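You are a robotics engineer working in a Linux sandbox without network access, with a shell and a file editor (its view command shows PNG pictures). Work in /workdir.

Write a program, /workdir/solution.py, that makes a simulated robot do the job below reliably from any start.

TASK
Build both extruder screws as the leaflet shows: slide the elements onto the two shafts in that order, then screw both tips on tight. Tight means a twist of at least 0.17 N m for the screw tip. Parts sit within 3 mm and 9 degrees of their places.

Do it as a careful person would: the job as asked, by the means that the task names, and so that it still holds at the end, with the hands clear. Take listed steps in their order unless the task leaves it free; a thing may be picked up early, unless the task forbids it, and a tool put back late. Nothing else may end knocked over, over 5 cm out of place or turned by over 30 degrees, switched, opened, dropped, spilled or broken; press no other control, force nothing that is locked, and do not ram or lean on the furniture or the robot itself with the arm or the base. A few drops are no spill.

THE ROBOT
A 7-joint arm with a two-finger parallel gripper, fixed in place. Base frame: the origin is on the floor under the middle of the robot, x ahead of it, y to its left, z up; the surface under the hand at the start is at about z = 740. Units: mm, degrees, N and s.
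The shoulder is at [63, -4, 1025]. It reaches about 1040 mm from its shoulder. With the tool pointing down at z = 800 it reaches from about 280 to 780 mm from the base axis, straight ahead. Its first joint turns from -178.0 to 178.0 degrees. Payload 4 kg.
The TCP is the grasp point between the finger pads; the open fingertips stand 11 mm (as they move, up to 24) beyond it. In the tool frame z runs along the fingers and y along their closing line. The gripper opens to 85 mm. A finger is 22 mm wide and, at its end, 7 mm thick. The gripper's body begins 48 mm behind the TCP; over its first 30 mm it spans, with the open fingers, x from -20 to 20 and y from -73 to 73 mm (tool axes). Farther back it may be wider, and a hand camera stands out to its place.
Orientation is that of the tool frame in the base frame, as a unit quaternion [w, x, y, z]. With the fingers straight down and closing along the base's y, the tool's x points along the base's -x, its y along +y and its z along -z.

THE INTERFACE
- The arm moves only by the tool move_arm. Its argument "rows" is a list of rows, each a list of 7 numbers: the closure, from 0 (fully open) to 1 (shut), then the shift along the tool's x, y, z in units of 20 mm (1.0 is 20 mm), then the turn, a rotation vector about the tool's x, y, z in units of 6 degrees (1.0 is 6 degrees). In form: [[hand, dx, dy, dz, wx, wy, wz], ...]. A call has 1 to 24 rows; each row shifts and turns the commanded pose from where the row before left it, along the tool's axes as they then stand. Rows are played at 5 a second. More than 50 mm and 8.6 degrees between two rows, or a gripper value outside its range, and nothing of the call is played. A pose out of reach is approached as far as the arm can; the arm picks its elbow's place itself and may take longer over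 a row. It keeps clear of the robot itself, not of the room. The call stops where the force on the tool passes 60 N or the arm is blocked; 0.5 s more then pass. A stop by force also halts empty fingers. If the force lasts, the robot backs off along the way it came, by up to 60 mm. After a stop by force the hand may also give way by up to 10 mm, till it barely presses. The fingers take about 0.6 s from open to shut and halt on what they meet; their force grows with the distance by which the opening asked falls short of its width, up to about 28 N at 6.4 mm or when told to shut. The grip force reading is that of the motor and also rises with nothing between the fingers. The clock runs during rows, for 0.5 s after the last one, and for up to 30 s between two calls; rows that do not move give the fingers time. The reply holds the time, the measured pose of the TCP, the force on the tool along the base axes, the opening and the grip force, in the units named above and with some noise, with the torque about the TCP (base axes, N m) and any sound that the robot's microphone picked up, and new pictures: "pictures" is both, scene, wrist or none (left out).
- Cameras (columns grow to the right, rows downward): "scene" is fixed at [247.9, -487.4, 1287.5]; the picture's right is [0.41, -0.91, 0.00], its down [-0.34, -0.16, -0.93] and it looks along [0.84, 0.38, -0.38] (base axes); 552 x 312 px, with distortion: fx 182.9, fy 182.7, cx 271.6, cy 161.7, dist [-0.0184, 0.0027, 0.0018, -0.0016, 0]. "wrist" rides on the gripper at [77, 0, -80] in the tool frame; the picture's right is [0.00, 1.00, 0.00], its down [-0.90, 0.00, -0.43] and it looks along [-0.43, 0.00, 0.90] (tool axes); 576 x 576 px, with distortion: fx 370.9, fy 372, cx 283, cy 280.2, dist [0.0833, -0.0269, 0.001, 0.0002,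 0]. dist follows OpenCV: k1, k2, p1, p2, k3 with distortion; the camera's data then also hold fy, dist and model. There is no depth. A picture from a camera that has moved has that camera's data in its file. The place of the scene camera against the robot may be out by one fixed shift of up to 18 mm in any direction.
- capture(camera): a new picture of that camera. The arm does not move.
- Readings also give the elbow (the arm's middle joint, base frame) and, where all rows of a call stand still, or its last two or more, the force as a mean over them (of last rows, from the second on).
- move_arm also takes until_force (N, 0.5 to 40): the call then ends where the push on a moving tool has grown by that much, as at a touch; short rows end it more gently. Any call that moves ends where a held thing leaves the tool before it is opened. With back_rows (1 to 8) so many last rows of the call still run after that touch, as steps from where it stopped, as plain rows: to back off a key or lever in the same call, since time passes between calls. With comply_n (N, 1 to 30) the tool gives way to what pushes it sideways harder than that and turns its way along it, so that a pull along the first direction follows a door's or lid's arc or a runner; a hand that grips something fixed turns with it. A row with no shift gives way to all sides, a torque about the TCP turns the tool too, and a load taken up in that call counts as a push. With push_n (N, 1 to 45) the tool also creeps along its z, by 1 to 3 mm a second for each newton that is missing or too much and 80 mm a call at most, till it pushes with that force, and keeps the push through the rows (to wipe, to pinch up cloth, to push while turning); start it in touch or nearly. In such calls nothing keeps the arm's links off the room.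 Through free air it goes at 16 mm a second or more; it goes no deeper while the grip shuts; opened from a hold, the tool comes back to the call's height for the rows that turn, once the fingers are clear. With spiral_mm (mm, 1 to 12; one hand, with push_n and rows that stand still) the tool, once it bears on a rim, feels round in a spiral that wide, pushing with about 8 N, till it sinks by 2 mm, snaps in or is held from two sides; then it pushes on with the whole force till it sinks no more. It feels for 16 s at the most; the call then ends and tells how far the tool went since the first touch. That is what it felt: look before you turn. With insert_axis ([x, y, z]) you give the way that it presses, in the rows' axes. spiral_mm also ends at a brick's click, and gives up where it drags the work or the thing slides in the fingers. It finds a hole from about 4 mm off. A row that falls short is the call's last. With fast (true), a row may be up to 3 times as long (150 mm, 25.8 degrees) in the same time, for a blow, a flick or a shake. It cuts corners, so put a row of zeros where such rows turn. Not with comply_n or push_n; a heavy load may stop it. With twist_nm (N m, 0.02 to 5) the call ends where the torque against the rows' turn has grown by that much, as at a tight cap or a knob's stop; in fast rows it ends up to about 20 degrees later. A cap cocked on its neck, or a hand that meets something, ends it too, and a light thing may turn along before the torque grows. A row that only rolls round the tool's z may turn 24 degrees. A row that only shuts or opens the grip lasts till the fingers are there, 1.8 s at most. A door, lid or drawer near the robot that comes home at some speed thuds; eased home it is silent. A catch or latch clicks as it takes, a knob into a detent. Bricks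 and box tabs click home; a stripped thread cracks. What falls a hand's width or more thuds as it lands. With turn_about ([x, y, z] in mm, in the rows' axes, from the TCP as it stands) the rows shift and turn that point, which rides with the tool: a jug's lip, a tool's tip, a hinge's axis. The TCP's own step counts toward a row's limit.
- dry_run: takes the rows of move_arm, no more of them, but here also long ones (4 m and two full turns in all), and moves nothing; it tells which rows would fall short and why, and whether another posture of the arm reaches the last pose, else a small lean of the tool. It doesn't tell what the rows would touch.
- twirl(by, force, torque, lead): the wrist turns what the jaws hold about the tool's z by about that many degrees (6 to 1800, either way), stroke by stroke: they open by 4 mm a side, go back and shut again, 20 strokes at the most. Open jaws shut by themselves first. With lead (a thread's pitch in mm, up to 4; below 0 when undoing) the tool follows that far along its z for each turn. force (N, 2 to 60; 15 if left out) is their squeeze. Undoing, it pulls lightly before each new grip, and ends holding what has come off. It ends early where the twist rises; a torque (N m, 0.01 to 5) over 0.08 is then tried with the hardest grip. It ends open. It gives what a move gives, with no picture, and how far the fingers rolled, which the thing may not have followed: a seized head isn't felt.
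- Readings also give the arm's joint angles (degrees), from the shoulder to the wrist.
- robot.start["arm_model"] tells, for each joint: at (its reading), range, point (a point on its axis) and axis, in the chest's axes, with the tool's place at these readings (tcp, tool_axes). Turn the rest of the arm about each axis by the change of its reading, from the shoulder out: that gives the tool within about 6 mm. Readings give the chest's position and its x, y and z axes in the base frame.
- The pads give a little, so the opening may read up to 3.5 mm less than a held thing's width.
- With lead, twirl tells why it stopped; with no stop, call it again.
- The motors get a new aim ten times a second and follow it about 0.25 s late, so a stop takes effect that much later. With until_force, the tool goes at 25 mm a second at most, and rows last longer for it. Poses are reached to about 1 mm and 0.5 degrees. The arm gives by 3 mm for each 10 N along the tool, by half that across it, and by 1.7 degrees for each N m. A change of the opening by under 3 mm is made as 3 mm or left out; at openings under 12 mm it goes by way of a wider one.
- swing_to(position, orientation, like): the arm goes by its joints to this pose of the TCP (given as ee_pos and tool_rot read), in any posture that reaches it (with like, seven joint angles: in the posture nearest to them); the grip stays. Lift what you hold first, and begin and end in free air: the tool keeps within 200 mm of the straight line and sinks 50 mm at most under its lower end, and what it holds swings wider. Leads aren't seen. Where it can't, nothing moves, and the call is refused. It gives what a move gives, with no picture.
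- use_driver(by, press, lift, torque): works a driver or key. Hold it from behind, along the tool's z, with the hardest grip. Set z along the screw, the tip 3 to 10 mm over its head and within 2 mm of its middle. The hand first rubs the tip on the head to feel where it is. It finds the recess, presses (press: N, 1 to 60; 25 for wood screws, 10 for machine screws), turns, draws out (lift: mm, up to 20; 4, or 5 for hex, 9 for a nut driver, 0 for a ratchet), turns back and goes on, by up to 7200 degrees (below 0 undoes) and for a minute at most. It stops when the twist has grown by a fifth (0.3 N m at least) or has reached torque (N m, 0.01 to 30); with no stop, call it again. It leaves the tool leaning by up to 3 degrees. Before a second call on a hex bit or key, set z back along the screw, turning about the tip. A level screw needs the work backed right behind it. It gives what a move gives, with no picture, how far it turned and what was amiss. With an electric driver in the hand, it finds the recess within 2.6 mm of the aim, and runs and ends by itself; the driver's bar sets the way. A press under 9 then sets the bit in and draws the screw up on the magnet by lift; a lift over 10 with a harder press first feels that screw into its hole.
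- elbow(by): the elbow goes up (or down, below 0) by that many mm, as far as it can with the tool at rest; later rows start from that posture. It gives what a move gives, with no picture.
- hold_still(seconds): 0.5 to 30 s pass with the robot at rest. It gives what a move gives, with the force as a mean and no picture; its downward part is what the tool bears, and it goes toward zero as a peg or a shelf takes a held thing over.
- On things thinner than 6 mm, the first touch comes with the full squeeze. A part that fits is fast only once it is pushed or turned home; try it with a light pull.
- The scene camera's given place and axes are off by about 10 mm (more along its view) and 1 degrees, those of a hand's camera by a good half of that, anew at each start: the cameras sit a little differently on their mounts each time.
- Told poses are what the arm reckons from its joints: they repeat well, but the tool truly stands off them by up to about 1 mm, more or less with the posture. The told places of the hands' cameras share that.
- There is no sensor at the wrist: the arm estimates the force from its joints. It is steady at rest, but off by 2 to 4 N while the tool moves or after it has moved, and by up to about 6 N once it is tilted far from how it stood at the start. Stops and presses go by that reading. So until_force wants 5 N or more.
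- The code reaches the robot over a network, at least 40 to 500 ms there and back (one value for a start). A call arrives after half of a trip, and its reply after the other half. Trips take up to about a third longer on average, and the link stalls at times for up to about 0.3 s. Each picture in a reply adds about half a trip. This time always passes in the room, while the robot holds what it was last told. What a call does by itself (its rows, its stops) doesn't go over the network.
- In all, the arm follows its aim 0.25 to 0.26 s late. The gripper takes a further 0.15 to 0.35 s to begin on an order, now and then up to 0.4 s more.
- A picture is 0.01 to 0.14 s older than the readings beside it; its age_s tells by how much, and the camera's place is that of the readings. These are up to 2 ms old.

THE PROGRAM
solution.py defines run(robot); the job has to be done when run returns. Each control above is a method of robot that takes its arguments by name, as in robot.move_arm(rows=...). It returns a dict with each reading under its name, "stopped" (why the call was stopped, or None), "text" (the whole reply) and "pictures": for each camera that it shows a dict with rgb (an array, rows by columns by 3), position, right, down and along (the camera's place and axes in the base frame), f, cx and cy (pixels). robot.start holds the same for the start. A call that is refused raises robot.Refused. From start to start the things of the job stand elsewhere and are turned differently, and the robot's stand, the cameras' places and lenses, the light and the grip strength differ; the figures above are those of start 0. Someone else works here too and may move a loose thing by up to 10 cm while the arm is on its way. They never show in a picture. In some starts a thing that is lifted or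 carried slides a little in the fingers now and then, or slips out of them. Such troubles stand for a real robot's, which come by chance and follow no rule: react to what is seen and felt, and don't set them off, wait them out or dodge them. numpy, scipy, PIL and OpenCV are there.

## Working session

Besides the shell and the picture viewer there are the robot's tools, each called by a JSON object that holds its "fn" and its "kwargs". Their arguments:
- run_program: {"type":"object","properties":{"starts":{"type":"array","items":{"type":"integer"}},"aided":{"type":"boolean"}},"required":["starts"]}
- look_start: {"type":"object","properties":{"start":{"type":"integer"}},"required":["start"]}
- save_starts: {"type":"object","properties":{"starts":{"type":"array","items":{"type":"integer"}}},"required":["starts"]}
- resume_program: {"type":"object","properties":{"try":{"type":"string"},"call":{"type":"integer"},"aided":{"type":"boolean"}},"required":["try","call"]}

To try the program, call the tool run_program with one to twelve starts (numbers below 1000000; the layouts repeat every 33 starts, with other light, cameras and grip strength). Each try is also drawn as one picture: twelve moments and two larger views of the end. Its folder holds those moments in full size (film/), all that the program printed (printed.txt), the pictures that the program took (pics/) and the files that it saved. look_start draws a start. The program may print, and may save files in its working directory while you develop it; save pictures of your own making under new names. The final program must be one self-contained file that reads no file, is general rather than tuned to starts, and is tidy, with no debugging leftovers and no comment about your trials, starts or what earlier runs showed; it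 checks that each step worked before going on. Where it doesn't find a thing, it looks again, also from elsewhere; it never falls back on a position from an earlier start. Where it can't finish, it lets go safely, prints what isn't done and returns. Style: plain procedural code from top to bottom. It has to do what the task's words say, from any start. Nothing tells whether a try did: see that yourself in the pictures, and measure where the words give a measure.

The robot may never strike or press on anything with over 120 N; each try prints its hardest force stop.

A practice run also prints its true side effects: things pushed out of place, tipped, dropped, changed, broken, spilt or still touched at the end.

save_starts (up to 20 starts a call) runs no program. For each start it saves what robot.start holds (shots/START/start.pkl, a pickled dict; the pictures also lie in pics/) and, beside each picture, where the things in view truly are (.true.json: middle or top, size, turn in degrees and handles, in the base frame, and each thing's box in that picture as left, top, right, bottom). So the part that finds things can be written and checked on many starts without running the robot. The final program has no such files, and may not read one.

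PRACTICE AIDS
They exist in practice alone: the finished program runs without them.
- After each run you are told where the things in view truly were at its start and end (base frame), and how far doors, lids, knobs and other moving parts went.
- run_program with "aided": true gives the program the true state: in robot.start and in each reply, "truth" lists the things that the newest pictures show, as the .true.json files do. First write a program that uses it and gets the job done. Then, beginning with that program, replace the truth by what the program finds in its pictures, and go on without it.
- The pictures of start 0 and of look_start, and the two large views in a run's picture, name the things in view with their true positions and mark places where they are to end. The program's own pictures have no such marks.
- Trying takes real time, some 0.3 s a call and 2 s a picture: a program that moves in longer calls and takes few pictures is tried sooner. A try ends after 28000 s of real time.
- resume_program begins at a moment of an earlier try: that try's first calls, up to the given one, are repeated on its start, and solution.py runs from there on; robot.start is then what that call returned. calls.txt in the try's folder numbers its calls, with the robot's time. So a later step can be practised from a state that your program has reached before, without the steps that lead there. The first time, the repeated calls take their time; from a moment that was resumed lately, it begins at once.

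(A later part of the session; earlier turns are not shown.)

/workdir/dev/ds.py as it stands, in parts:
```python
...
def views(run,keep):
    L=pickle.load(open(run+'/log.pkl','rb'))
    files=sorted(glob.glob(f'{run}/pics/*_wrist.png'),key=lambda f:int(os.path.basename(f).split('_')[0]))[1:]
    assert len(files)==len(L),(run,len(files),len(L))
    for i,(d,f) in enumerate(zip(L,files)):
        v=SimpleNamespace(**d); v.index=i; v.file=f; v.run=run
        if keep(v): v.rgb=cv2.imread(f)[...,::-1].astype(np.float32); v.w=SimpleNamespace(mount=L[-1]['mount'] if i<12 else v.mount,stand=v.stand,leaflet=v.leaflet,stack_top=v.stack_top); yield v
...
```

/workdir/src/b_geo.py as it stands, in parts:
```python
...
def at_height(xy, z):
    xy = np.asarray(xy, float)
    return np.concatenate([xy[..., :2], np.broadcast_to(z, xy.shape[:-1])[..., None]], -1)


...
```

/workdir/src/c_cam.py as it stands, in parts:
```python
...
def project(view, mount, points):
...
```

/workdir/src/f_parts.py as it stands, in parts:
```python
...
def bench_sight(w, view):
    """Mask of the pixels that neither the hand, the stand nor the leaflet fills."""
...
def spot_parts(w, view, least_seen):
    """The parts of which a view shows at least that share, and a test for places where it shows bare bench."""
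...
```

```bash
cd /workdir; cat src/i_*.py src/j_*.py src/k_*.py
```

```text
# ---------------------------------------------------------------- looking round

def update_map(w, view, least_seen=0.8):
    """Enters what a view shows into the list of loose parts."""
    found, is_bare = spot_parts(w, view, least_seen)
    w.parts = [part for part in w.parts if not is_bare(part.xy)]
    for new in found:
        known = next((part for part in w.parts if np.linalg.norm(part.xy - new.xy) < SAME_PLACE), None)
        if known is None:
            w.parts.append(new)
        elif new.doubt < 1.25 * known.doubt:
            known.kind, known.xy, known.doubt = new.kind, new.xy, new.doubt


def forget(w, part):
    w.parts = [other for other in w.parts if other is not part]


def find_stand(w, first_view):
    """Looks for the stand until it is seen whole from above, and returns that view."""
    guess, _ = spot_plate(w, first_view)
    targets = [SHOULDER[:2] + 560 * direction(angle) for angle in (0, 35, 70, -35, -70)]
    while guess is not None or targets:
        for _ in range(3):
            view = look_from_above(w, targets.pop(0) if guess is None else guess[:2], by_joints=True)
            guess, whole = spot_plate(w, view)
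            if whole:
                w.stand = guess
                if fit_stand(w, [view], 12) >= 3:
                    return view
            if guess is None:
                break
        guess = None
    raise Trouble("the stand with the shafts was not found")


def survey(w, first_view):
    """Measures the stand and the camera's seat, and finds the leaflet and the parts."""
    views = [find_stand(w, first_view)]
    for uv in [(-140, 0), (-140, 260), (130, 260), (130, 0), (130, -260), (-140, -260)]:
        views.append(look_from_above(w, from_frame(w.stand, uv)))
    for turn, tilt, above_axis in [(-80, 25, 10), (-40, 0, 15), (0, 10, -5), (40, 0, 15), (80, 25, 10)]:
        views.append(look_along(w, at_height(w.stand, PLATE_Z), w.stand[2] + turn, tilt, above_axis))
    if min([fit_stand(w, views, reach) for reach in (12, 4, 3)][1:]) < 12:
        raise Trouble("the stand could not be measured")
    w.shafts, w.leaflet = from_frame(w.stand, SHAFTS), find_leaflet(w, views)
    for view in views:
        update_map(w, view)


def search_places(w):
    """Places from which the whole bench can be seen, each with the hand's heading."""
    ahead = azimuth(w.stand)
    places = [SHOULDER[:2] + out * direction(angle) for out, apart in ((400, 36), (700, 20))
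              for angle in ahead + np.arange(-(72 // apart), 72 // apart + 1) * apart]
    places += list(from_frame(w.stand, [(-90, 0), (100, 0), (0, 140), (0, -140)]))
    return [(place, azimuth(place) + turn) for place in places for turn in (0, 45 * np.sign(ahead - azimuth(place) + 0.1))]


def search(w, kind, place, heading):
    """Looks keenly for a part that is missed: also for half-hidden ones and for strays."""
    view = look_from_above(w, place, heading)
    for xy in spot_strays(w, view, kind):
        if all(np.linalg.norm(xy - part.xy) > SAME_PLACE for part in w.parts):
            w.parts.append(new_part(kind, xy, askew=True))
    update_map(w, view, least_seen=0.55)


def shows_again(w, view, part):
    """Whether a part that could not be measured is at least seen; its place is then taken from this view."""
    places = spot_strays(w, view, part.kind) + [seen.xy for seen in spot_parts(w, view, 0.55)[0]]
    xy = next((xy for xy in places if np.linalg.norm(xy - part.xy) < SAME_PLACE), None)
    if xy is not None:
        part.xy = xy
    return xy is not None or ground_z(w, part.xy) > TABLE_Z


def look_at_shafts(w):
    """A slanted view of both shafts, always from the same place."""
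    rise(w)
    set_opening(w, 42)
    side = 55 if azimuth(w.stand) < w.stand[2] else -55
    return look_along(w, at_height(w.stand, 880), azimuth(w.stand) + side, 35, 12)


# ---------------------------------------------------------------- picking and placing

def is_held(w, grasp):
    return abs(w.reading["width"] + 0.5 - grasp.width) < 3


def tcp_for_foot(grasp, xy, foot_z, heading):
    return at_height(xy, foot_z) + grasp_offset(heading, grasp.tilt, grasp.back)


def held_foot(w, grasp):
    """Where the foot of the held part is."""
    return np.array(w.reading["ee_pos"]) - grasp_offset(w.heading, grasp.tilt, grasp.back)


def choose_part(w, kind, tables, unsearched):
    """The part of a kind that is easiest to take, and the grasp for it. Searches the bench while none is at hand."""
    while True:
        choices = [(part, choose_grasp(w, part, tables)) for part in w.parts if part.kind == kind and len(part.failed) < 6]
        best = min([(part, grasp) for part, grasp in choices if grasp is not None], default=None,
                   key=lambda choice: choice[1].cost + choice[0].doubt / 2 + 8 * len(choice[0].failed))
        if best and (len(best[0].failed) < 2 or not unsearched):
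            return best
        if not unsearched:
            raise Trouble(f"no {kind} part was found within reach")
        unsearched.sort(key=lambda look: np.linalg.norm(look[0] - w.place[:2]) + 30 * abs(look[1] - azimuth(look[0])))
        search(w, kind, *unsearched.pop(0))


def hover(w, grasp, xy):
    above = at_height(tcp_for_foot(grasp, xy, TABLE_Z, grasp.heading), TRAVEL_Z)
    return travel(w, above, grasp.heading, travel_tilt(grasp.tilt))


def come_near(w, grasp, xy):
    """Brings the hand to a little above the place of a grasp."""
    return hover(w, grasp, xy) and descend(w, tcp_for_foot(grasp, xy, grasp.foot_z + 45, grasp.heading), grasp.tilt)


def pick(w, part, grasp, tables):
    """Takes a part off the bench. Returns the grasp that holds it, or None if the part wasn't taken."""
    rise(w)
    set_opening(w, grasp.opening)
    hover(w, grasp, part.xy)
    view = take_view(w)
    update_map(w, view)
    if part.kind != grasp.kind or all(p is not part for p in w.parts):
        return None
    measured = inspect_part(w, view, part)
    if not (measured or shows_again(w, view, part)):
        forget(w, part)
        return None
    part.askew = not measured or part.doubt > SURE or len(part.failed) > 2 or may_lean(w, part)
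    grasp = choose_grasp(w, part, tables)
    if grasp is None:
        return None
    set_opening(w, grasp.opening)
    if not come_near(w, grasp, part.xy):
        return None
    if stands(part):
        seen = measure_part(w, take_view(w), part.kind, part.xy, TABLE_Z, 6)
        if seen is None:
            return None
        note_sighting(part, seen)
        grasp.turn, grasp.certainty = part.yaw - grasp.heading, part.certainty
    goal = [*tcp_for_foot(grasp, part.xy, grasp.foot_z, grasp.heading), grasp.heading, grasp.tilt]
    approach = np.array([[*w.place, w.heading, w.tilt], np.add(goal, [0, 0, 34, 0, 0]), goal])
    if not follow(w, approach, 5, 1, until_force=8):
        return None
    set_opening(w, 0)
    if not stands(part):
        grasp.width = max(w.reading["width"], 11.0)
    if not is_held(w, grasp):
        set_opening(w, grasp.opening)
        return None
    forget(w, part)
    grasp.top = part.top @ w.axes
    rise(w)
    return grasp


def set_aside(w, grasp):
    """Stands the held part on an open piece of the bench, where it can be taken in any way. False if it got lost."""
    spots = np.array([SHOULDER[:2] + out * direction(azimuth(w.stand) + angle)
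                      for out in range(400, 581, 20) for angle in range(-40, 41, 2)])
    others = np.array([part.xy for part in w.parts] + [SHOULDER[:2]])
    free = np.linalg.norm(spots[:, None] - others, axis=-1).min(1)
    off_stand = np.linalg.norm(spots[:, None] - from_frame(w.stand, SHAFTS), axis=-1).min(1)
    score = np.minimum(free, 90) + np.minimum(off_stand, 170) - np.linalg.norm(spots - w.place[:2], axis=1) / 20
    while np.isfinite(score.max()):
        part = new_part(grasp.kind, spots[np.argmax(score)])
        score[np.linalg.norm(spots - part.xy, axis=1) < 40] = -np.inf
        options = clear_grasps(w, part, all_round(part.xy), grasp.release_tilt, grasp.back, grasp.width)
        release = min(options, key=lambda option: option.cost, default=None)
        if release and come_near(w, release, part.xy) and lower(w, release, part.xy, TABLE_Z - 1, 3) < TABLE_Z + 12:
            set_opening(w, release.opening)
            part.top = w.axes @ grasp.top
            w.parts.append(part)
            return True
        if not is_held(w, grasp):
            return False
    raise Trouble("no free place was found to set a part down")


def measure_in_hand(w, grasp):
    """Corrects the grasp by where the held part is seen to be. Tells whether it is upright there."""
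    foot, view = held_foot(w, grasp), take_view(w)
    seen = measure_part(w, view, grasp.kind, foot[:2], foot[2], 6)
    if seen is None:
        return False
    if is_upside_down(w, view, grasp.kind, seen, foot[2] + HEIGHT[grasp.kind]):
        grasp.top = -w.axes[2]
        return False
    part = SimpleNamespace(yaw=grasp.turn + w.heading, certainty=grasp.certainty)
    note_sighting(part, seen)
    grasp.back += (part.xy - foot[:2]) @ direction(w.heading)
    grasp.turn, grasp.certainty = part.yaw - w.heading, part.certainty
    return True


# ---------------------------------------------------------------- the elements

def lower(w, grasp, xy, foot_z, step):
    """Lowers the held part until its foot is at that height or something bears it. Returns the height reached."""
    goal = tcp_for_foot(grasp, xy, foot_z, w.heading)
    path = [w.place, at_height(goal, max(w.place[2] - 2, goal[2])), goal]
    follow(w, np.array([[*place, w.heading, w.tilt] for place in path]), step, 0, until_force=8)
    return held_foot(w, grasp)[2]


def go_over_shaft(w, grasp, shaft, heading):
    return travel(w, at_height(tcp_for_foot(grasp, w.shafts[shaft], 0, heading), TRAVEL_Z), heading, grasp.tilt)


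def is_over_shaft(w, grasp, shaft):
    return np.linalg.norm(held_foot(w, grasp)[:2] - w.shafts[shaft]) < 25


def find_shaft_end(w, grasp, shaft, heading):
    """Feels round for the place where the held element sinks over the shaft's end. Tells whether it did."""
    for offset in [(0, 0), (2.5, 0), (-2.5, 0), (0, 2.5), (0, -2.5), (5, 0), (-5, 0)]:
        xy = from_frame(np.array([*w.shafts[shaft], heading]), offset)
        above = tcp_for_foot(grasp, xy, SHAFT_TOP_Z + 7, heading)
        if not (is_held(w, grasp) and move(w, above, heading, step=20, settle=1)):
            return False
        if lower(w, grasp, xy, HEX_TOP_Z - 16, 2) < SHAFT_TOP_Z - 3.5:
            return True
        move(w, w.place + [0, 0, 7])
    return False


def slide_down(w, grasp, shaft, heading, depth):
    """Works the held element from the shaft's end onto the hexagon and down it. Tells whether it went on."""
    seat = w.stack_top[shaft]
    for twist in (0, 8, -8, 16, -16, 24, -24):
        foot = held_foot(w, grasp)
        if foot[2] < HEX_TOP_Z - 9 or not is_held(w, grasp):
            break
        move(w, tcp_for_foot(grasp, foot, foot[2] + 1, heading + twist), heading + twist)
        lower(w, grasp, foot[:2], HEX_TOP_Z - 22, 2)
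    foot = held_foot(w, grasp)
    if foot[2] > HEX_TOP_Z - 9 or np.linalg.norm(foot[:2] - w.shafts[shaft]) > 8 or not is_held(w, grasp):
        return False
    lower(w, grasp, foot[:2], max(depth, seat + 6), 5)
    w.shafts[shaft] = (w.shafts[shaft] + held_foot(w, grasp)[:2]) / 2
    if depth <= seat:
        lower(w, grasp, foot[:2], seat - 8, 2)
    set_opening(w, grasp.opening)
    return True


def grip_on_shaft(w, grasp, shaft, heading, foot_z):
    """Takes hold again of a part that hangs on a shaft. Tells whether it is held."""
    rise(w)
    set_opening(w, grasp.opening)
    go_over_shaft(w, grasp, shaft, heading)
    lower(w, grasp, w.shafts[shaft], foot_z, 5)
    set_opening(w, 0)
    if not is_held(w, grasp):
        set_opening(w, grasp.opening)
    return is_held(w, grasp)


def thread_element(w, grasp, shaft, table):
    """Slides the held element down a shaft and looks whether it has landed. Tells whether it is in place."""
    _, heading, depth = threading_plan(w, table, grasp.kind, grasp.turn)
    go_over_shaft(w, grasp, shaft, heading)
    went_on = find_shaft_end(w, grasp, shaft, heading) and slide_down(w, grasp, shaft, heading, depth)
    for _ in range(3):
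        if is_held(w, grasp) or not is_over_shaft(w, grasp, shaft):
            return False
        view = look_at_shafts(w)
        foot_z = new_foot_on_shaft(w, w.shafts_view, view, shaft)
        if foot_z is None and not went_on:
            return False
        if foot_z is None or foot_z == w.stack_top[shaft]:
            w.shafts_view = view
            return True
        if grip_on_shaft(w, grasp, shaft, heading, max(foot_z, depth)):
            went_on = slide_down(w, grasp, shaft, heading, depth)
    raise Trouble(f"a {grasp.kind} element hangs on shaft {shaft + 1}")


# ---------------------------------------------------------------- the tips

def holds_against_pull(w):
    """Whether the gripped tip stays put under a light pull."""
    start, before = w.place, w.robot.hold_still(seconds=0.5)["ft_force"][2]
    move(w, start + [0, 0, 6], step=3)
    pull = before - w.reading["ft_force"][2]
    move(w, start, step=3)
    return pull > 4


def start_thread(w, grasp, shaft):
    """Sets the held tip on the shaft's end and gives it a first turn. Tells whether the thread has taken."""
    xy, ahead = w.shafts[shaft], azimuth(w.shafts[shaft])
    go_over_shaft(w, grasp, shaft, ahead + 80)
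    if is_held(w, grasp) and move(w, tcp_for_foot(grasp, xy, SHAFT_TOP_Z + 7, w.heading), step=20, settle=1):
        if lower(w, grasp, xy, HEX_TOP_Z - 4, 2) > SHAFT_TOP_Z - 3.5 and is_held(w, grasp):
            w.reading = w.robot.move_arm(rows=[[w.closure, 0, 0, 0, 0, 0, 0]] * 2, push_n=8, spiral_mm=4)
            adopt_measured_pose(w)
            lower(w, grasp, held_foot(w, grasp), HEX_TOP_Z - 4, 2)
    if not is_held(w, grasp):
        if not (is_over_shaft(w, grasp, shaft) and grip_on_shaft(w, grasp, shaft, ahead + 80, HEX_TOP_Z + 4)):
            return False
    move(w, w.place - [0, 0, 2.5], ahead - 80, 0.0)
    return is_held(w, grasp) and holds_against_pull(w)


def regrip_tip(w, grasp, shaft, heading):
    """Lets go of the tip, turns the hand back to that heading and centres it."""
    roll(w, grasp.opening, heading)
    if np.linalg.norm(w.place - w.reading["ee_pos"]) > 2.5:
        adopt_measured_pose(w)
    move(w, at_height(w.shafts[shaft], HEX_TOP_Z + 0.5) + grasp_offset(heading, 0.0), heading, 0.0)


def turn_tip(w, grasp, shaft):
    """Turns a tip down its thread, stroke by stroke, and tightens it. Tells whether the twist showed it tight."""
    ahead = azimuth(w.shafts[shaft])
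    for _ in range(8):
        regrip_tip(w, grasp, shaft, ahead + 120)
        roll(w, 0, ahead - 120)
        if not is_held(w, grasp):
            return False
    for limit in [{}] + [{"twist_nm": TIGHT}] * 8:
        regrip_tip(w, grasp, shaft, ahead + 50)
        set_opening(w, 0)
        move(w, w.place, ahead - 50, **limit)
        if "torque grew" in (w.reading["stopped"] or ""):
            return True
    return False


def feel_top(w, grasp, shaft):
    """Lets go, and feels with shut fingers for the height of a shaft's top."""
    set_opening(w, grasp.opening)
    rise(w)
    set_opening(w, 0)
    move(w, at_height(w.shafts[shaft], SHAFT_TOP_Z + fingertip_z(0) + 5), step=2, until_force=8)
    top = w.reading["ee_pos"][2] - fingertip_z(0)
    rise(w)
    return top


def screw_tip(w, grasp, shaft):
    """Screws the held tip onto a shaft until it is tight and sits on the elements. Tells whether it went on."""
    if not start_thread(w, grasp, shaft):
        return False
    for _ in range(3):
        tight = turn_tip(w, grasp, shaft)
        proud = feel_top(w, grasp, shaft) - HEX_TOP_Z - HEIGHT["tip"]
        if proud < -8:
            return False
        if tight and proud < 2:
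            return True
    w.doubts.append(f"the tip of shaft {shaft + 1} was not felt to be tight and home")
    return True


# ---------------------------------------------------------------- the job

def fit_part(w, kind, shaft):
    """Gets one part of that kind onto a shaft."""
    tables = {} if kind == "tip" else {tilt: threading_table(w, shaft, tilt) for tilt in TILTS if 20 < tilt <= 35}
    unsearched = search_places(w)
    for _ in range(30):
        part, plan = choose_part(w, kind, tables, unsearched)
        grasp = pick(w, part, plan, tables)
        if grasp is None:
            part.failed.append(plan)
            continue
        if grasp.direct and is_held(w, grasp) and measure_in_hand(w, grasp):
            if screw_tip(w, grasp, shaft) if kind == "tip" else thread_element(w, grasp, shaft, tables[grasp.tilt]):
                w.stack_top[shaft] += HEIGHT[kind]
                return
        if not (is_held(w, grasp) and set_aside(w, grasp)):
            search(w, kind, w.place, None)
        unsearched = search_places(w)
    raise Trouble(f"the {kind} part would not go onto its shaft")


def stand_clear(w):
    """Sets down whatever the hand still holds, and lifts the hand."""
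    if w.closure == 1 and w.reading["width"] > 5:
        move(w, at_height(w.place, TABLE_Z + 20), step=5, until_force=8)
        set_opening(w, w.reading["width"] + 13)
    rise(w)
    move(w, w.place + [0, 0, 60], settle=1)


def run(robot):
    first_view = make_view(robot.start["pictures"]["wrist"], robot.start)
    w = SimpleNamespace(robot=robot, reading=robot.start, closure=0.0, mount=np.zeros(6), stand=None, leaflet=None,
                        camera_in_tool=(first_view.place - first_view.tcp) @ first_view.tool,
                        shafts=None, shafts_view=None, stack_top=[SEAT_Z, SEAT_Z], parts=[], doubts=[])
    adopt_measured_pose(w)
    steps = [(kind, shaft) for kind in ORDER + ["tip"] for shaft in (0, 1)]
    try:
        survey(w, first_view)
        w.shafts_view = look_at_shafts(w)
        while steps:
            fit_part(w, *steps[0])
            steps.pop(0)
    except (Trouble, robot.Refused) as trouble:
        print(f"Stopped: {trouble}.")
    stand_clear(w)
    undone = [f"{kind} on shaft {shaft + 1}" for kind, shaft in steps] + w.doubts
    print("Not done: " + "; ".join(undone) if undone else "Both screws are built and their tips are tight.")
```

```bash
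cd /workdir; cat dev/e_drop.py dev/tail_log.py dev/mk.sh; for s in 324 327 331; do echo == $s; ls runs/043_start$s | head -20; grep -v "^ *\(move\|follow\|set_opening\|rise\|travel\)" runs/043_start$s/trace.txt | tail -25 | cut -c1-220; done
```

```text
_survey=survey
def survey(w,first_view):
    _survey(w,first_view); rng=np.random.default_rng(int(abs(first_view.rgb.mean())*100))
    kinds=list(rng.permutation(['conveying','kneading','tip','reverse','mixing']))
    tables={tilt: threading_table(w, 0, tilt) for tilt in TILTS if 20 < tilt <= 35}
    for kind,where in zip(kinds,['leaflet','plate','side','part','side']):
        c=[(p,choose_grasp(w,p,tables)) for p in w.parts if p.kind==kind]
        part,g=min([x for x in c if x[1]],key=lambda x:x[1].cost)
        g=pick(w,part,g,tables)
        if not g or not is_held(w,g): continue
        z=TRAVEL_Z
        if where=='leaflet': xy=from_frame(w.leaflet,[rng.uniform(-6,14),rng.uniform(-190,190)])
        elif where=='plate': xy=from_frame(w.stand,[rng.choice([-1,1])*rng.uniform(22,34),rng.choice([-1,0,0,1])*rng.uniform(75,82)+rng.uniform(-8,8)])
        elif where=='side': xy=from_frame(w.stand,[rng.choice([-1,1])*rng.uniform(47,56),rng.uniform(-90,90)])
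        else: xy=w.parts[rng.integers(len(w.parts))].xy+direction(rng.uniform(0,360))*rng.uniform(12,22)
        q=new_part(kind,xy); best=None
        for zz in (790,820,860,900,965):
            O=[]
            for t in (35.,43.):
                H=all_round(xy); pl,ax,cost=pose_costs(xy,zz,H,t,0.)
                room=clearance(w,pl[:,None]+np.vstack([finger_points(45),body_points()])@ax.transpose(0,2,1),shaft_columns(w))
                O+=[(c+rng.uniform(0,2),h,t) for c,h,r in zip(cost,H,room) if r>8 and c<3]
            if O: best=min(O); break
        if best is None: best,zz=(0,azimuth(xy),35.),965
        _,g.heading,g.tilt=best; g.back=0.
        hover(w,g,xy)
        if zz<900: descend(w,tcp_for_foot(g,xy,zz,g.heading),g.tilt)
        set_opening(w,45); w.robot.hold_still(seconds=1.5)
        v=look_from_above(w,xy); update_map(w,v)
        TR.write('   # DROPPED %s %s %s %s\n'%(kind,where,xy.round(),[(t['centre'],t['tilt']) for t in v.truth if KIND.get(t['name'])==kind and np.linalg.norm(t['centre'][:2]-xy)<110]))
    TR.write('   # HARNESS END\n')


import pickle,sys,time
LOG=[]; T0=time.time()
KIND={'conveying element':'conveying','kneading block':'kneading','reverse element':'reverse','mixing element':'mixing','screw tip':'tip'}
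def _tag(skip=('g','follow','move','take_view','<module>','run','_run','_tag','wrapped')):
    f=sys._getframe(1); tag=[]
    while f and len(tag)<3:
        if f.f_code.co_name not in skip: tag.append(f.f_code.co_name)
        f=f.f_back
    return tag
class Spy:
    def __init__(s,robot): s.r=robot; s.start=robot.start; s.Refused=robot.Refused; s.truth=robot.start.get('truth'); s.n=0
    def __getattr__(s,name):
        f=getattr(s.r,name)
        def g(**kw):
            r=f(**kw); s.n+=1
            if r.get('truth') is not None: s.truth=r['truth']
            if name!='capture':
                ex=[l for l in r['text'].split('\n') if l.split(':')[0] not in ('time','ee_pos','tool_rot','ft_force','ft_torque','width','gripper_force','joint angles','elbow','chest position','chest axes',"joints allow a turn about the tool's z of",'mean force')]
                R=measured_axes(r)
                TR.write('%d %s %s t%s r%.1f %s h%.0f t%.0f F%s Tz%s w%s g%s j%s %s %s %s\n'%(s.n,'' if name=='move_arm' else name,'<'.join(_tag()[:2]),r.get('time'),time.time()-T0,r.get('ee_pos'),np.degrees(np.arctan2(R[0,1],-R[1,1])),np.degrees(np.arctan2(R[2,0],-R[2,2])),r.get('ft_force'),r.get('ft_torque')[2],r.get('width'),r.get('gripper_force'),np.round(r.get('joint angles',[0])).astype(int).tolist(),{k:v for k,v in kw.items() if k not in('rows','position','orientation','like')} or '',r.get('stopped') or '',(ex or '') if name!='elbow' else ''))
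                if {'screw_tip','start_thread'}&set(_tag()) and s.truth: TR.write('      tip %s\n'%[(t['yaw'],t['centre'][2]) for t in s.truth if t['name']=='screw tip' and np.linalg.norm(np.array(t['centre'])-r['ee_pos'])<45])
                pass; TR.flush()
            return r
        return g
_take_view=take_view
def take_view(w):
    v=_take_view(w); d=dict(vars(v)); d['rgb']=None
    d.update(tag=_tag(),truth=w.robot.truth,n=w.robot.n,mount=np.array(w.mount),stand=w.stand,leaflet=w.leaflet,stack_top=list(w.stack_top),joints=w.reading['joint angles'],heading=w.heading,tilt=w.tilt,calls=[])
    near=[(KIND[t['name']],t['centre'],t['yaw'],t['tilt']) for t in w.robot.truth or [] if t['name'] in KIND and np.linalg.norm(np.array(t['centre'])-v.tcp)<45]
    TR.write('%d VIEW %d %s %s\n'%(w.robot.n,len(LOG),'<'.join(d['tag'][:2]),near or ''))
    LOG.append(d); v.index=len(LOG)-1; v.truth=w.robot.truth; return v
def spy_on(name,show=lambda a,r:''):
    f=globals()[name]
    def wrapped(*a,**k):
        r=f(*a,**k); TR.write('   # %s %s\n'%(name,show(a,r))); return r
    globals()[name]=wrapped
def _g(o): return o and 'h%.0f t%.0f->%.0f back%.1f cost%.1f direct%d'%(o.heading,o.tilt,o.release_tilt,o.back,o.cost,o.direct)
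spy_on('choose_part',lambda a,r:'%s %s doubt%.1f %s'%(a[1],np.round(r[0].xy),r[0].doubt,_g(r[1])))
spy_on('pick',lambda a,r:_g(r))
spy_on('survey',lambda a,r:'%s %s %s'%(np.round(a[0].stand,1),np.round(a[0].mount,2),sorted(p.kind[0] for p in a[0].parts)))
spy_on('fit_part',lambda a,r:'%s %s DONE'%a[1:])
_run=run
def run(robot):
    global TR
    TR=open('trace.txt','w'); t0=time.time()
    try: _run(Spy(robot))
    finally:
        TR.write('cpu %.0f real %.0f\n'%(time.process_time(),time.time()-t0)); TR.close(); pickle.dump(LOG,open('log.pkl','wb'))
_measure_part=measure_part
def measure_part(w,view,kind,xy,foot_z,reach):
    r=_measure_part(w,view,kind,xy,foot_z,reach)
    LOG[view.index]['calls'].append((kind,np.array(xy),foot_z,reach))
    T=[t for t in view.truth or [] if t['name'] in KIND and np.linalg.norm(t['centre'][:2]-xy)<18 and abs(t['foot_top_z'][0]-foot_z)<20]
    TR.write('   # measure %s %s z%.1f -> %s  TRUE %s\n'%(kind,np.round(xy,1),foot_z,r and '%s yaw%.1f c%.2f s%.2f'%(np.round(r.xy,1),r.yaw,r.certainty,r.bore),[(KIND[t['name']],t['centre'],t['yaw'],t['tilt']) for t in T]))
    return r
spy_on('new_foot_on_shaft',lambda a,r:'%s seat%.0f'%(r,a[0].stack_top[a[3]]))
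spy_on('measure_lying',lambda a,r:'%s'%(r,))
spy_on('start_thread',lambda a,r:r)
spy_on('slide_down',lambda a,r:'%s seat%.0f foot%s shafts%s'%(r,a[0].stack_top[a[2]],np.round(held_foot(a[0],a[1]),1),np.round(a[0].shafts[a[2]],1)))
spy_on('is_upside_down',lambda a,r:r)
spy_on('spot_strays',lambda a,r:np.round(r).tolist())
spy_on('inspect_part',lambda a,r:'ok%d axis%s TRUE %s'%(r,a[2].axis,[(KIND[t['name']],t['centre'],t['tilt']) for t in a[1].truth or [] if t['name'] in KIND and np.linalg.norm(t['centre'][:2]-a[2].xy)<25 and t['centre'][2]<790]))
spy_on('shows_again',lambda a,r:'%s %s'%(r,np.round(a[2].xy)))
spy_on('feel_top',lambda a,r:'%.1f'%r)
spy_on('turn_tip',lambda a,r:r)
#!/bin/bash
cd /workdir; cat src/[a-z]_*.py dev/tail_log.py "$@" > solution.py; python3 -m py_compile solution.py && python3 -m pyflakes solution.py 2>/dev/null | head
== 324
calls.txt
film
film.png
log.pkl
pics
printed.txt
solution.py
trace.txt
288 VIEW 77 look_from_above<search 
   # spot_strays []
289  travel<look_from_above t544.3 r520.4 [443.1, -442.2, 1060.9] h-1 t17 F[-1.5, -2.4, 0.1] Tz0.1 w41.5 g0.2 j[-55, 31, 3, 64, -16, 76, 60]   
290 VIEW 78 look_from_above<search 
   # spot_strays []
291  travel<look_from_above t546.9 r523.5 [571.0, -285.3, 1061.6] h19 t17 F[-1.4, -1.4, -0.3] Tz0.1 w41.5 g0.1 j[-39, 31, -3, 64, -13, 75, 57]   
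292 VIEW 79 look_from_above<search 
   # spot_strays []
293  travel<look_from_above t549.4 r526.2 [637.6, -93.0, 1060.9] h39 t17 F[-0.4, -1.5, -0.5] Tz0.12 w41.5 g0.0 j[-22, 31, -9, 64, -9, 75, 55]   
294 VIEW 80 look_from_above<search 
   # spot_strays []
295  travel<look_from_above t555.2 r534.6 [618.4, 178.6, 1061.0] h-31 t17 F[-1.9, -1.5, -1.3] Tz0.28 w41.5 g0.1 j[35, 31, 18, 65, 4, 74, -51]   
296 VIEW 81 look_from_above<search 
   # spot_strays []
297  travel<look_from_above t560.1 r542.2 [524.2, 358.9, 1061.0] h-11 t17 F[-2.4, -1.3, -0.3] Tz0.08 w41.5 g0.1 j[51, 31, 12, 64, 8, 75, -54]   
298 VIEW 82 look_from_above<search 
   # spot_strays []
299  travel<look_from_above t565.5 r551.9 [374.4, 495.7, 1061.3] h9 t17 F[-2.1, -2.3, 0.4] Tz0.19 w41.5 g0.1 j[68, 31, 6, 64, 11, 75, -56]   
300 VIEW 83 look_from_above<search 
   # spot_strays []
301  travel<look_from_above t570.2 r559.1 [181.0, 404.7, 1076.3] h21 t3 F[-0.4, -1.6, 0.3] Tz0.08 w41.5 g0.1 j[73, 14, -3, 85, 3, 79, -55]   
302 VIEW 84 look_from_above<search 
   # spot_strays []
303  stand_clear<_run_code t574.3 r564.8 [181.4, 404.9, 1136.8] h21 t2 F[-2.0, -0.2, 0.1] Tz0.06 w41.5 g0.0 j[72, 14, -3, 74, 3, 91, -54]   
cpu 68 real 565
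== 327
calls.txt
film
film.png
log.pkl
pics
printed.txt
solution.py
trace.txt
581 VIEW 120 look_from_above<search 
   # spot_strays []
582  travel<look_from_above t1159.9 r1149.4 [180.2, -403.7, 1077.5] h-21 t3 F[-0.1, -0.9, -0.7] Tz-0.06 w0.0 g17.8 j[-48, 15, 37, 86, -12, 81, 64]   
583 VIEW 121 look_from_above<search 
   # spot_strays []
584  travel<look_from_above t1164.0 r1155.0 [372.0, -495.9, 1060.7] h-9 t17 F[-0.4, -1.6, -1.2] Tz-0.04 w0.0 g17.4 j[-50, 32, 29, 65, -31, 79, 69]   
585 VIEW 122 look_from_above<search 
   # spot_strays []
586  travel<look_from_above t1168.2 r1160.1 [522.5, -359.6, 1062.5] h10 t17 F[-0.7, -1.9, -0.3] Tz-0.03 w0.0 g18.0 j[-34, 31, 22, 65, -26, 78, 66]   
587 VIEW 123 look_from_above<search 
   # spot_strays []
588  travel<look_from_above t1172.2 r1164.9 [617.7, -180.6, 1062.4] h30 t17 F[-0.3, -1.9, -0.2] Tz-0.04 w0.0 g17.6 j[-17, 31, 16, 64, -24, 78, 64]   
589 VIEW 124 look_from_above<search 
   # spot_strays []
590  travel<look_from_above t1177.0 r1170.2 [637.7, 3.2, 1067.2] h50 t10 F[-1.8, -1.4, -0.5] Tz-0.11 w0.0 g17.1 j[2, 33, 13, 59, -16, 83, 59]   
591 VIEW 125 look_from_above<search 
   # spot_strays []
592  travel<look_from_above t1180.5 r1175.0 [645.1, 22.3, 1060.9] h50 t17 F[-1.0, -1.5, -1.4] Tz-0.05 w0.0 g17.8 j[0, 31, 10, 65, -21, 76, 62]   
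593 VIEW 126 look_from_above<search 
   # spot_strays []
594  travel<look_from_above t1185.6 r1180.5 [573.4, 283.7, 1061.5] h-20 t17 F[-0.1, -0.7, -1.1] Tz-0.03 w0.0 g18.0 j[54, 33, 34, 65, -6, 74, -45]   
595 VIEW 127 look_from_above<search 
   # spot_strays []
596  stand_clear<_run_code t1189.9 r1186.1 [573.8, 284.2, 1121.7] h-20 t17 F[-0.2, -0.9, -2.0] Tz-0.13 w0.0 g17.8 j[52, 33, 33, 53, -5, 86, -44]   
cpu 155 real 1186
== 331
calls.txt
film
film.png
log.pkl
pics
printed.txt
solution.py
trace.txt
690  travel<look_from_above t1625.7 r1477.8 [323.9, -524.7, 1060.5] h-15 t17 F[1.5, -1.4, 1.0] Tz0.27 w47.9 g0.1 j[-71, 31, -1, 64, -14, 75, 58]   
691 VIEW 172 look_from_above<search 
   # spot_strays []
   # choose_part kneading [ 277. -374.] doubt9.7 h-125 t35->35 back0.0 cost0.2 direct1
692  set_opening<pick t1630.0 r1482.4 [323.5, -524.7, 1060.7] h-15 t17 F[1.6, -1.3, 1.1] Tz0.27 w42.0 g0.0 j[-71, 31, -1, 64, -14, 75, 58]   
693  travel<hover t1634.1 r1483.7 [280.1, -368.0, 992.1] h-125 t35 F[-2.0, -1.3, 1.4] Tz0.44 w42.0 g0.1 j[9, 27, 62, 108, 14, 51, -85]   
694 VIEW 173 pick<fit_part 
   # measure kneading [ 277.1 -374. ] z740.0 -> None  TRUE []
   # measure_lying None
   # inspect_part ok0 axisNone TRUE []
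   # spot_strays []
   # shows_again False [ 277. -374.]
   # pick None
695 elbow travel<look_from_above t1639.0 r1488.1 [280.2, -367.9, 992.0] h-125 t35 F[-0.7, -1.1, 2.3] Tz0.61 w42.0 g0.1 j[-19, 19, 21, 107, 34, 58, -106] {'by': 300}  
696  travel<look_from_above t1643.5 r1489.7 [486.9, -403.2, 1060.5] h5 t17 F[1.9, -0.7, -0.2] Tz0.1 w42.0 g0.1 j[-66, 35, -31, 63, 4, 75, 46]   
697 VIEW 174 look_from_above<search 
   # spot_strays []
698  travel<look_from_above t1648.8 r1494.3 [643.7, -36.0, 1063.2] h45 t16 F[1.1, -0.7, 0.4] Tz0.36 w42.0 g0.1 j[-30, 36, -40, 62, 12, 77, 41]   
699 VIEW 175 look_from_above<search 
   # spot_strays []
700  travel<look_from_above t1652.2 r1498.1 [645.7, -34.9, 1060.6] h45 t17 F[0.7, -0.1, 0.7] Tz0.23 w42.0 g0.1 j[-30, 37, -40, 62, 11, 76, 42]   
701 VIEW 176 look_from_above<search 
   # spot_strays []
702  stand_clear<_run_code t1655.9 r1502.1 [645.1, -34.7, 1121.3] h45 t17 F[3.0, -0.4, 0.5] Tz0.1 w42.0 g0.0 j[-28, 36, -40, 52, 11, 85, 42]   
cpu 313 real 1502
```

```bash
cd /workdir; for s in 324 327 331; do echo == $s; grep "DROPPED\|HARNESS\|choose_part\|DONE\|# pick\|inspect_part\|shows_again\|survey" runs/043_start$s/trace.txt | tail -32 | cut -c1-200; done
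```

```text
== 324
   # DROPPED reverse side [487. -61.] [([465.0, -50.0, 747.0], 0)]
   # HARNESS END
   # choose_part conveying [659. -38.] doubt0.9 h-54 t35->35 back0.0 cost0.2 direct1
   # inspect_part ok1 axisNone TRUE [('conveying', [659.0, -39.0, 753.0], 0)]
   # pick h-54 t35->35 back0.0 cost0.8 direct1
   # fit_part conveying 0 DONE
   # choose_part conveying [619. 128.] doubt0.9 h-42 t35->35 back0.0 cost0.2 direct1
   # inspect_part ok1 axisNone TRUE [('conveying', [619.0, 127.0, 753.0], 0)]
   # pick h83 t35->35 back0.0 cost0.4 direct1
   # fit_part conveying 1 DONE
   # choose_part kneading [ 613. -206.] doubt1.1 h30 t35->35 back0.0 cost0.2 direct1
   # inspect_part ok1 axisNone TRUE [('kneading', [611.0, -207.0, 750.0], 0)]
   # pick h-11 t35->35 back0.0 cost3.3 direct1
   # fit_part kneading 0 DONE
   # choose_part kneading [713. -46.] doubt1.2 h41 t35->35 back0.0 cost0.1 direct1
   # inspect_part ok1 axis28.0 TRUE [('kneading', [711.0, -48.0, 755.0], 90)]
   # pick h33 t35->-40 back0.0 cost3.7 direct0
   # choose_part kneading [594. 210.] doubt1.4 h-34 t35->35 back0.0 cost0.2 direct1
   # inspect_part ok1 axisNone TRUE [('kneading', [593.0, 208.0, 750.0], 0)]
   # pick h-29 t35->35 back0.0 cost0.2 direct1
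   # fit_part kneading 1 DONE
   # choose_part reverse [435.  96.] doubt1.9 h-56 t35->35 back0.0 cost0.3 direct1
   # inspect_part ok1 axisNone TRUE [('reverse', [435.0, 95.0, 747.0], 0)]
   # pick h-41 t35->35 back0.0 cost3.8 direct1
   # choose_part reverse [400.  72.] doubt1.6 h-58 t35->35 back0.0 cost0.4 direct1
   # inspect_part ok1 axisNone TRUE [('reverse', [401.0, 71.0, 747.0], 0)]
   # pick h-48 t35->35 back0.0 cost3.9 direct1
   # fit_part reverse 0 DONE
   # choose_part reverse [467. -37.] doubt6.9 h-65 t21->21 back11.0 cost39.5 direct0
   # inspect_part ok0 axisNone TRUE [('reverse', [465.0, -50.0, 747.0], 0)]
   # shows_again False [467. -37.]
   # pick None
== 327
   # inspect_part ok1 axisNone TRUE [('kneading', [615.0, -167.0, 750.0], 0)]
   # pick h28 t28->28 back0.0 cost0.7 direct1
   # fit_part kneading 0 DONE
   # choose_part kneading [665.  17.] doubt1.4 h-28 t0->0 back0.0 cost15.7 direct0
   # inspect_part ok1 axisNone TRUE [('kneading', [665.0, 16.0, 750.0], 0)]
   # pick h-28 t0->0 back0.0 cost15.7 direct0
   # choose_part kneading [ 616. -165.] doubt5.0 h33 t35->35 back0.0 cost0.1 direct1
   # inspect_part ok1 axisNone TRUE [('kneading', [616.0, -165.0, 750.0], 0)]
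   # pick h-101 t35->35 back0.0 cost0.7 direct1
   # fit_part kneading 1 DONE
   # choose_part conveying [624. 201.] doubt2.3 h-30 t35->35 back0.0 cost0.1 direct1
   # inspect_part ok1 axisNone TRUE [('conveying', [624.0, 201.0, 753.0], 0)]
   # pick h-25 t35->35 back0.0 cost0.7 direct1
   # fit_part conveying 0 DONE
   # choose_part conveying [503.  42.] doubt3.4 h60 t35->35 back0.0 cost2.7 direct1
   # inspect_part ok0 axisNone TRUE [('conveying', [501.0, 42.0, 755.0], 90)]
   # shows_again True [504.  44.]
   # pick h66 t35->35 back0.0 cost16.0 direct0
   # choose_part conveying [427. 159.] doubt5.0 h88 t35->35 back0.0 cost0.3 direct1
   # inspect_part ok1 axis-5.2058958878955615 TRUE [('conveying', [428.0, 169.0, 755.0], 90)]
   # pick h-0 t-32->58 back0.0 cost2.7 direct0
   # choose_part conveying [439. 181.] doubt5.0 h-40 t35->35 back0.0 cost0.2 direct1
   # inspect_part ok1 axisNone TRUE [('conveying', [443.0, 179.0, 753.0], 0)]
   # pick h85 t35->35 back0.0 cost0.6 direct1
   # fit_part conveying 1 DONE
   # choose_part tip [650. 391.] doubt1.5 h-1 t35->35 back0.0 cost14.0 direct0
   # inspect_part ok1 axisNone TRUE [('tip', [650.0, 391.0, 754.0], 0)]
   # pick h-1 t35->35 back0.0 cost14.0 direct0
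   # choose_part tip [544. 320.] doubt5.0 h33 t0->0 back0.0 cost0.0 direct1
   # inspect_part ok1 axisNone TRUE [('tip', [545.0, 320.0, 754.0], 0)]
   # pick h33 t0->0 back0.0 cost0.0 direct1
   # fit_part tip 0 DONE
== 331
   # inspect_part ok1 axisNone TRUE [('kneading', [530.0, -9.0, 750.0], 180)]
   # pick None
   # choose_part kneading [ 277. -374.] doubt9.2 h-125 t35->35 back0.0 cost0.2 direct1
   # inspect_part ok0 axisNone TRUE []
   # shows_again False [ 277. -374.]
   # pick None
   # choose_part kneading [534.  -3.] doubt2.5 h-115 t0->0 back4.0 cost27.4 direct0
   # inspect_part ok1 axisNone TRUE [('kneading', [530.0, -9.0, 750.0], 180)]
   # pick None
   # choose_part kneading [531.  -8.] doubt2.5 h-6 t21->21 back4.0 cost21.2 direct1
   # inspect_part ok1 axisNone TRUE [('kneading', [530.0, -9.0, 750.0], 180)]
   # pick h4 t0->0 back8.0 cost26.2 direct0
   # choose_part kneading [460. -14.] doubt5.0 h-67 t35->35 back0.0 cost0.2 direct1
   # inspect_part ok1 axisNone TRUE [('kneading', [458.0, -14.0, 750.0], 180)]
   # pick h-67 t35->35 back0.0 cost0.7 direct1
   # choose_part kneading [460. -14.] doubt5.0 h-37 t-32->58 back0.0 cost2.0 direct0
   # inspect_part ok1 axisNone TRUE []
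   # pick h-37 t-32->58 back0.0 cost2.0 direct0
   # choose_part kneading [460. -14.] doubt5.0 h-67 t35->35 back0.0 cost0.2 direct1
   # inspect_part ok1 axis128.0 TRUE [('kneading', [464.0, -23.0, 755.0], 90)]
   # pick h-52 t-32->58 back0.0 cost2.1 direct0
   # choose_part kneading [459. -27.] doubt5.0 h-69 t35->35 back0.0 cost0.2 direct1
   # inspect_part ok1 axisNone TRUE [('kneading', [458.0, -33.0, 750.0], 0)]
   # pick h60 t35->35 back0.0 cost0.6 direct1
   # fit_part kneading 0 DONE
   # choose_part kneading [580.  66.] doubt5.0 h17 t12->12 back8.0 cost43.4 direct0
   # inspect_part ok1 axisNone TRUE [('kneading', [580.0, 62.0, 750.0], 0)]
   # pick None
   # choose_part kneading [ 277. -374.] doubt9.7 h-125 t35->35 back0.0 cost0.2 direct1
   # inspect_part ok0 axisNone TRUE []
   # shows_again False [ 277. -374.]
   # pick None
```

```bash
cd /workdir; cat dev/t50.py dev/ds.py; grep -n "VIEW" runs/043_start324/trace.txt | tail -42 | head -30 | cut -c1-150; grep DROPPED runs/043_start324/trace.txt; ls runs/043_start324/pics | tail -5
```

```text
import sys; sys.path.insert(0,'dev')
from ds import *
ims=[]
for v in views('runs/036_start7',lambda v:v.index in (85,86,88,89,90,91)):
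    parts,_=spot_parts(v.w,v,0.55)
    im=np.ascontiguousarray(v.rgb[...,::-1]).astype(np.uint8)
    p=project(v,v.w.mount,np.array([716,-132,753.])); cv2.circle(im,tuple(int(x) for x in p),30,(0,255,0),1)
    for q in parts:
        p=project(v,v.w.mount,at_height(q.xy,753)); cv2.circle(im,tuple(int(x) for x in p),4,(0,0,255),-1)
    print(v.index,[(q.kind,q.xy.round(),round(q.doubt,1)) for q in parts],[(KIND[t['name']],t['centre'],t['tilt']) for t in v.truth if t['name'] in KIND and t['centre'][2]<780])
    ims.append(im)
cv2.imwrite('/tmp/o.png',np.vstack([np.hstack(ims[:3]),np.hstack(ims[3:])]))
from ld import *
KIND={'conveying element':'conveying','kneading block':'kneading','reverse element':'reverse','mixing element':'mixing','screw tip':'tip'}
def views(run,keep):
    L=pickle.load(open(run+'/log.pkl','rb'))
    files=sorted(glob.glob(f'{run}/pics/*_wrist.png'),key=lambda f:int(os.path.basename(f).split('_')[0]))[1:]
    assert len(files)==len(L),(run,len(files),len(L))
    for i,(d,f) in enumerate(zip(L,files)):
        v=SimpleNamespace(**d); v.index=i; v.file=f; v.run=run
        if keep(v): v.rgb=cv2.imread(f)[...,::-1].astype(np.float32); v.w=SimpleNamespace(mount=L[-1]['mount'] if i<12 else v.mount,stand=v.stand,leaflet=v.leaflet,stack_top=v.stack_top); yield v
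def cases(runs):
    for run in runs:
        for v in views(run,lambda v:v.calls or (v.tag[0] in('thread_element','screw_tip') and v.tcp[2]>985)):
            if v.calls:
                kind,xy,z,reach=v.calls[0][:4]; phase='hand' if z>800 else 'hover' if v.tcp[2]>950 else 'near'
            else: xy=v.tcp[:2]; z=v.tcp[2]-27; phase='shaft'; kind=None
            T=[t for t in v.truth or [] if t['name'] in KIND and np.linalg.norm(t['centre'][:2]-xy)<18 and abs(t['foot_top_z'][0]-z)<20]
            if T:
                t=T[0]; yield SimpleNamespace(v=v,kind=KIND[t['name']],phase=phase,guess=xy if phase!='shaft' else np.array(t['centre'][:2]),z=z,xy=np.array(t['centre'][:2]),yaw=t['yaw'],tz=t['foot_top_z'][0],tilt=t['tilt'])
RUNS=['runs/018_start10']+sorted(glob.glob('runs/022_*'))
266:196 VIEW 43 measure_in_hand<fit_part [('kneading', [592.0, 208.0, 974.0], 17.0, 0)]
277:204 VIEW 44 look_along<look_at_shafts 
283:207 VIEW 45 pick<fit_part 
289:211 VIEW 46 pick<fit_part 
297:217 VIEW 47 look_from_above<search 
302:220 VIEW 48 pick<fit_part 
307:223 VIEW 49 pick<fit_part 
313:227 VIEW 50 measure_in_hand<fit_part [('reverse', [402.0, 72.0, 971.0], 159.0, 0)]
324:235 VIEW 51 look_along<look_at_shafts 
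329:238 VIEW 52 look_from_above<search 
332:240 VIEW 53 look_from_above<search 
335:242 VIEW 54 look_from_above<search 
338:244 VIEW 55 look_from_above<search 
341:246 VIEW 56 look_from_above<search 
344:248 VIEW 57 look_from_above<search 
347:250 VIEW 58 look_from_above<search 
350:252 VIEW 59 look_from_above<search 
353:254 VIEW 60 look_from_above<search 
356:256 VIEW 61 look_from_above<search 
359:258 VIEW 62 look_from_above<search 
362:260 VIEW 63 look_from_above<search 
365:262 VIEW 64 look_from_above<search 
368:264 VIEW 65 look_from_above<search 
371:266 VIEW 66 look_from_above<search 
374:268 VIEW 67 look_from_above<search 
377:270 VIEW 68 look_from_above<search 
380:272 VIEW 69 look_from_above<search 
383:274 VIEW 70 look_from_above<search 
387:276 VIEW 71 pick<fit_part 
395:278 VIEW 72 look_from_above<search 
   # DROPPED kneading leaflet [ 765. -139.] [([711.0, -48.0, 755.0], 90)]
   # DROPPED mixing plate [ 563. -132.] [([569.0, -131.0, 764.0], 0)]
   # DROPPED tip side [493. -97.] [([476.0, -60.0, 752.0], 90), ([387.0, -109.0, 754.0], 0)]
   # DROPPED conveying part [ 627. -195.] [([686.0, -156.0, 753.0], 180)]
   # DROPPED reverse side [487. -61.] [([465.0, -50.0, 747.0], 0)]
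343_wrist.png
345_wrist.json
345_wrist.png
347_wrist.json
347_wrist.png
```

```bash
cd /workdir; cat > dev/t55.py <<'E'
import sys; sys.path.insert(0,'dev')
from ds import *
rows=[]
for run,xy,lo in (('runs/043_start324',(465,-50),52),('runs/043_start327',(524,64),96),('runs/043_start331',(580,62),145)):
    c=[]
    for v in views(run,lambda v:v.index>=lo):
        p=project(v,v.w.mount,np.array([*xy,753.]))
        if 60<p[0]<516 and 60<p[1]<440 and bench_sight(v.w,v)[int(p[1]),int(p[0])]>0:
            parts,_=spot_parts(v.w,v,0.55)
            im=np.ascontiguousarray(v.rgb[...,::-1]).astype(np.uint8)
            for q in parts:
                pp=project(v,v.w.mount,at_height(q.xy,753)); cv2.circle(im,tuple(int(x) for x in pp),2,(0,0,255),-1)
            im=cv2.resize(im[int(p[1])-60:int(p[1])+60,int(p[0])-60:int(p[0])+60],(240,240),interpolation=cv2.INTER_CUBIC)
            cv2.putText(im,str(v.index),(2,15),0,.5,(0,255,0)); c.append(im)
    c=(c+[np.zeros((240,240,3),np.uint8)]*6)[:6]; rows.append(np.hstack(c))
cv2.imwrite('/tmp/o.png',np.vstack(rows))
E
python3 dev/t55.py
```

```text
(no output)
```

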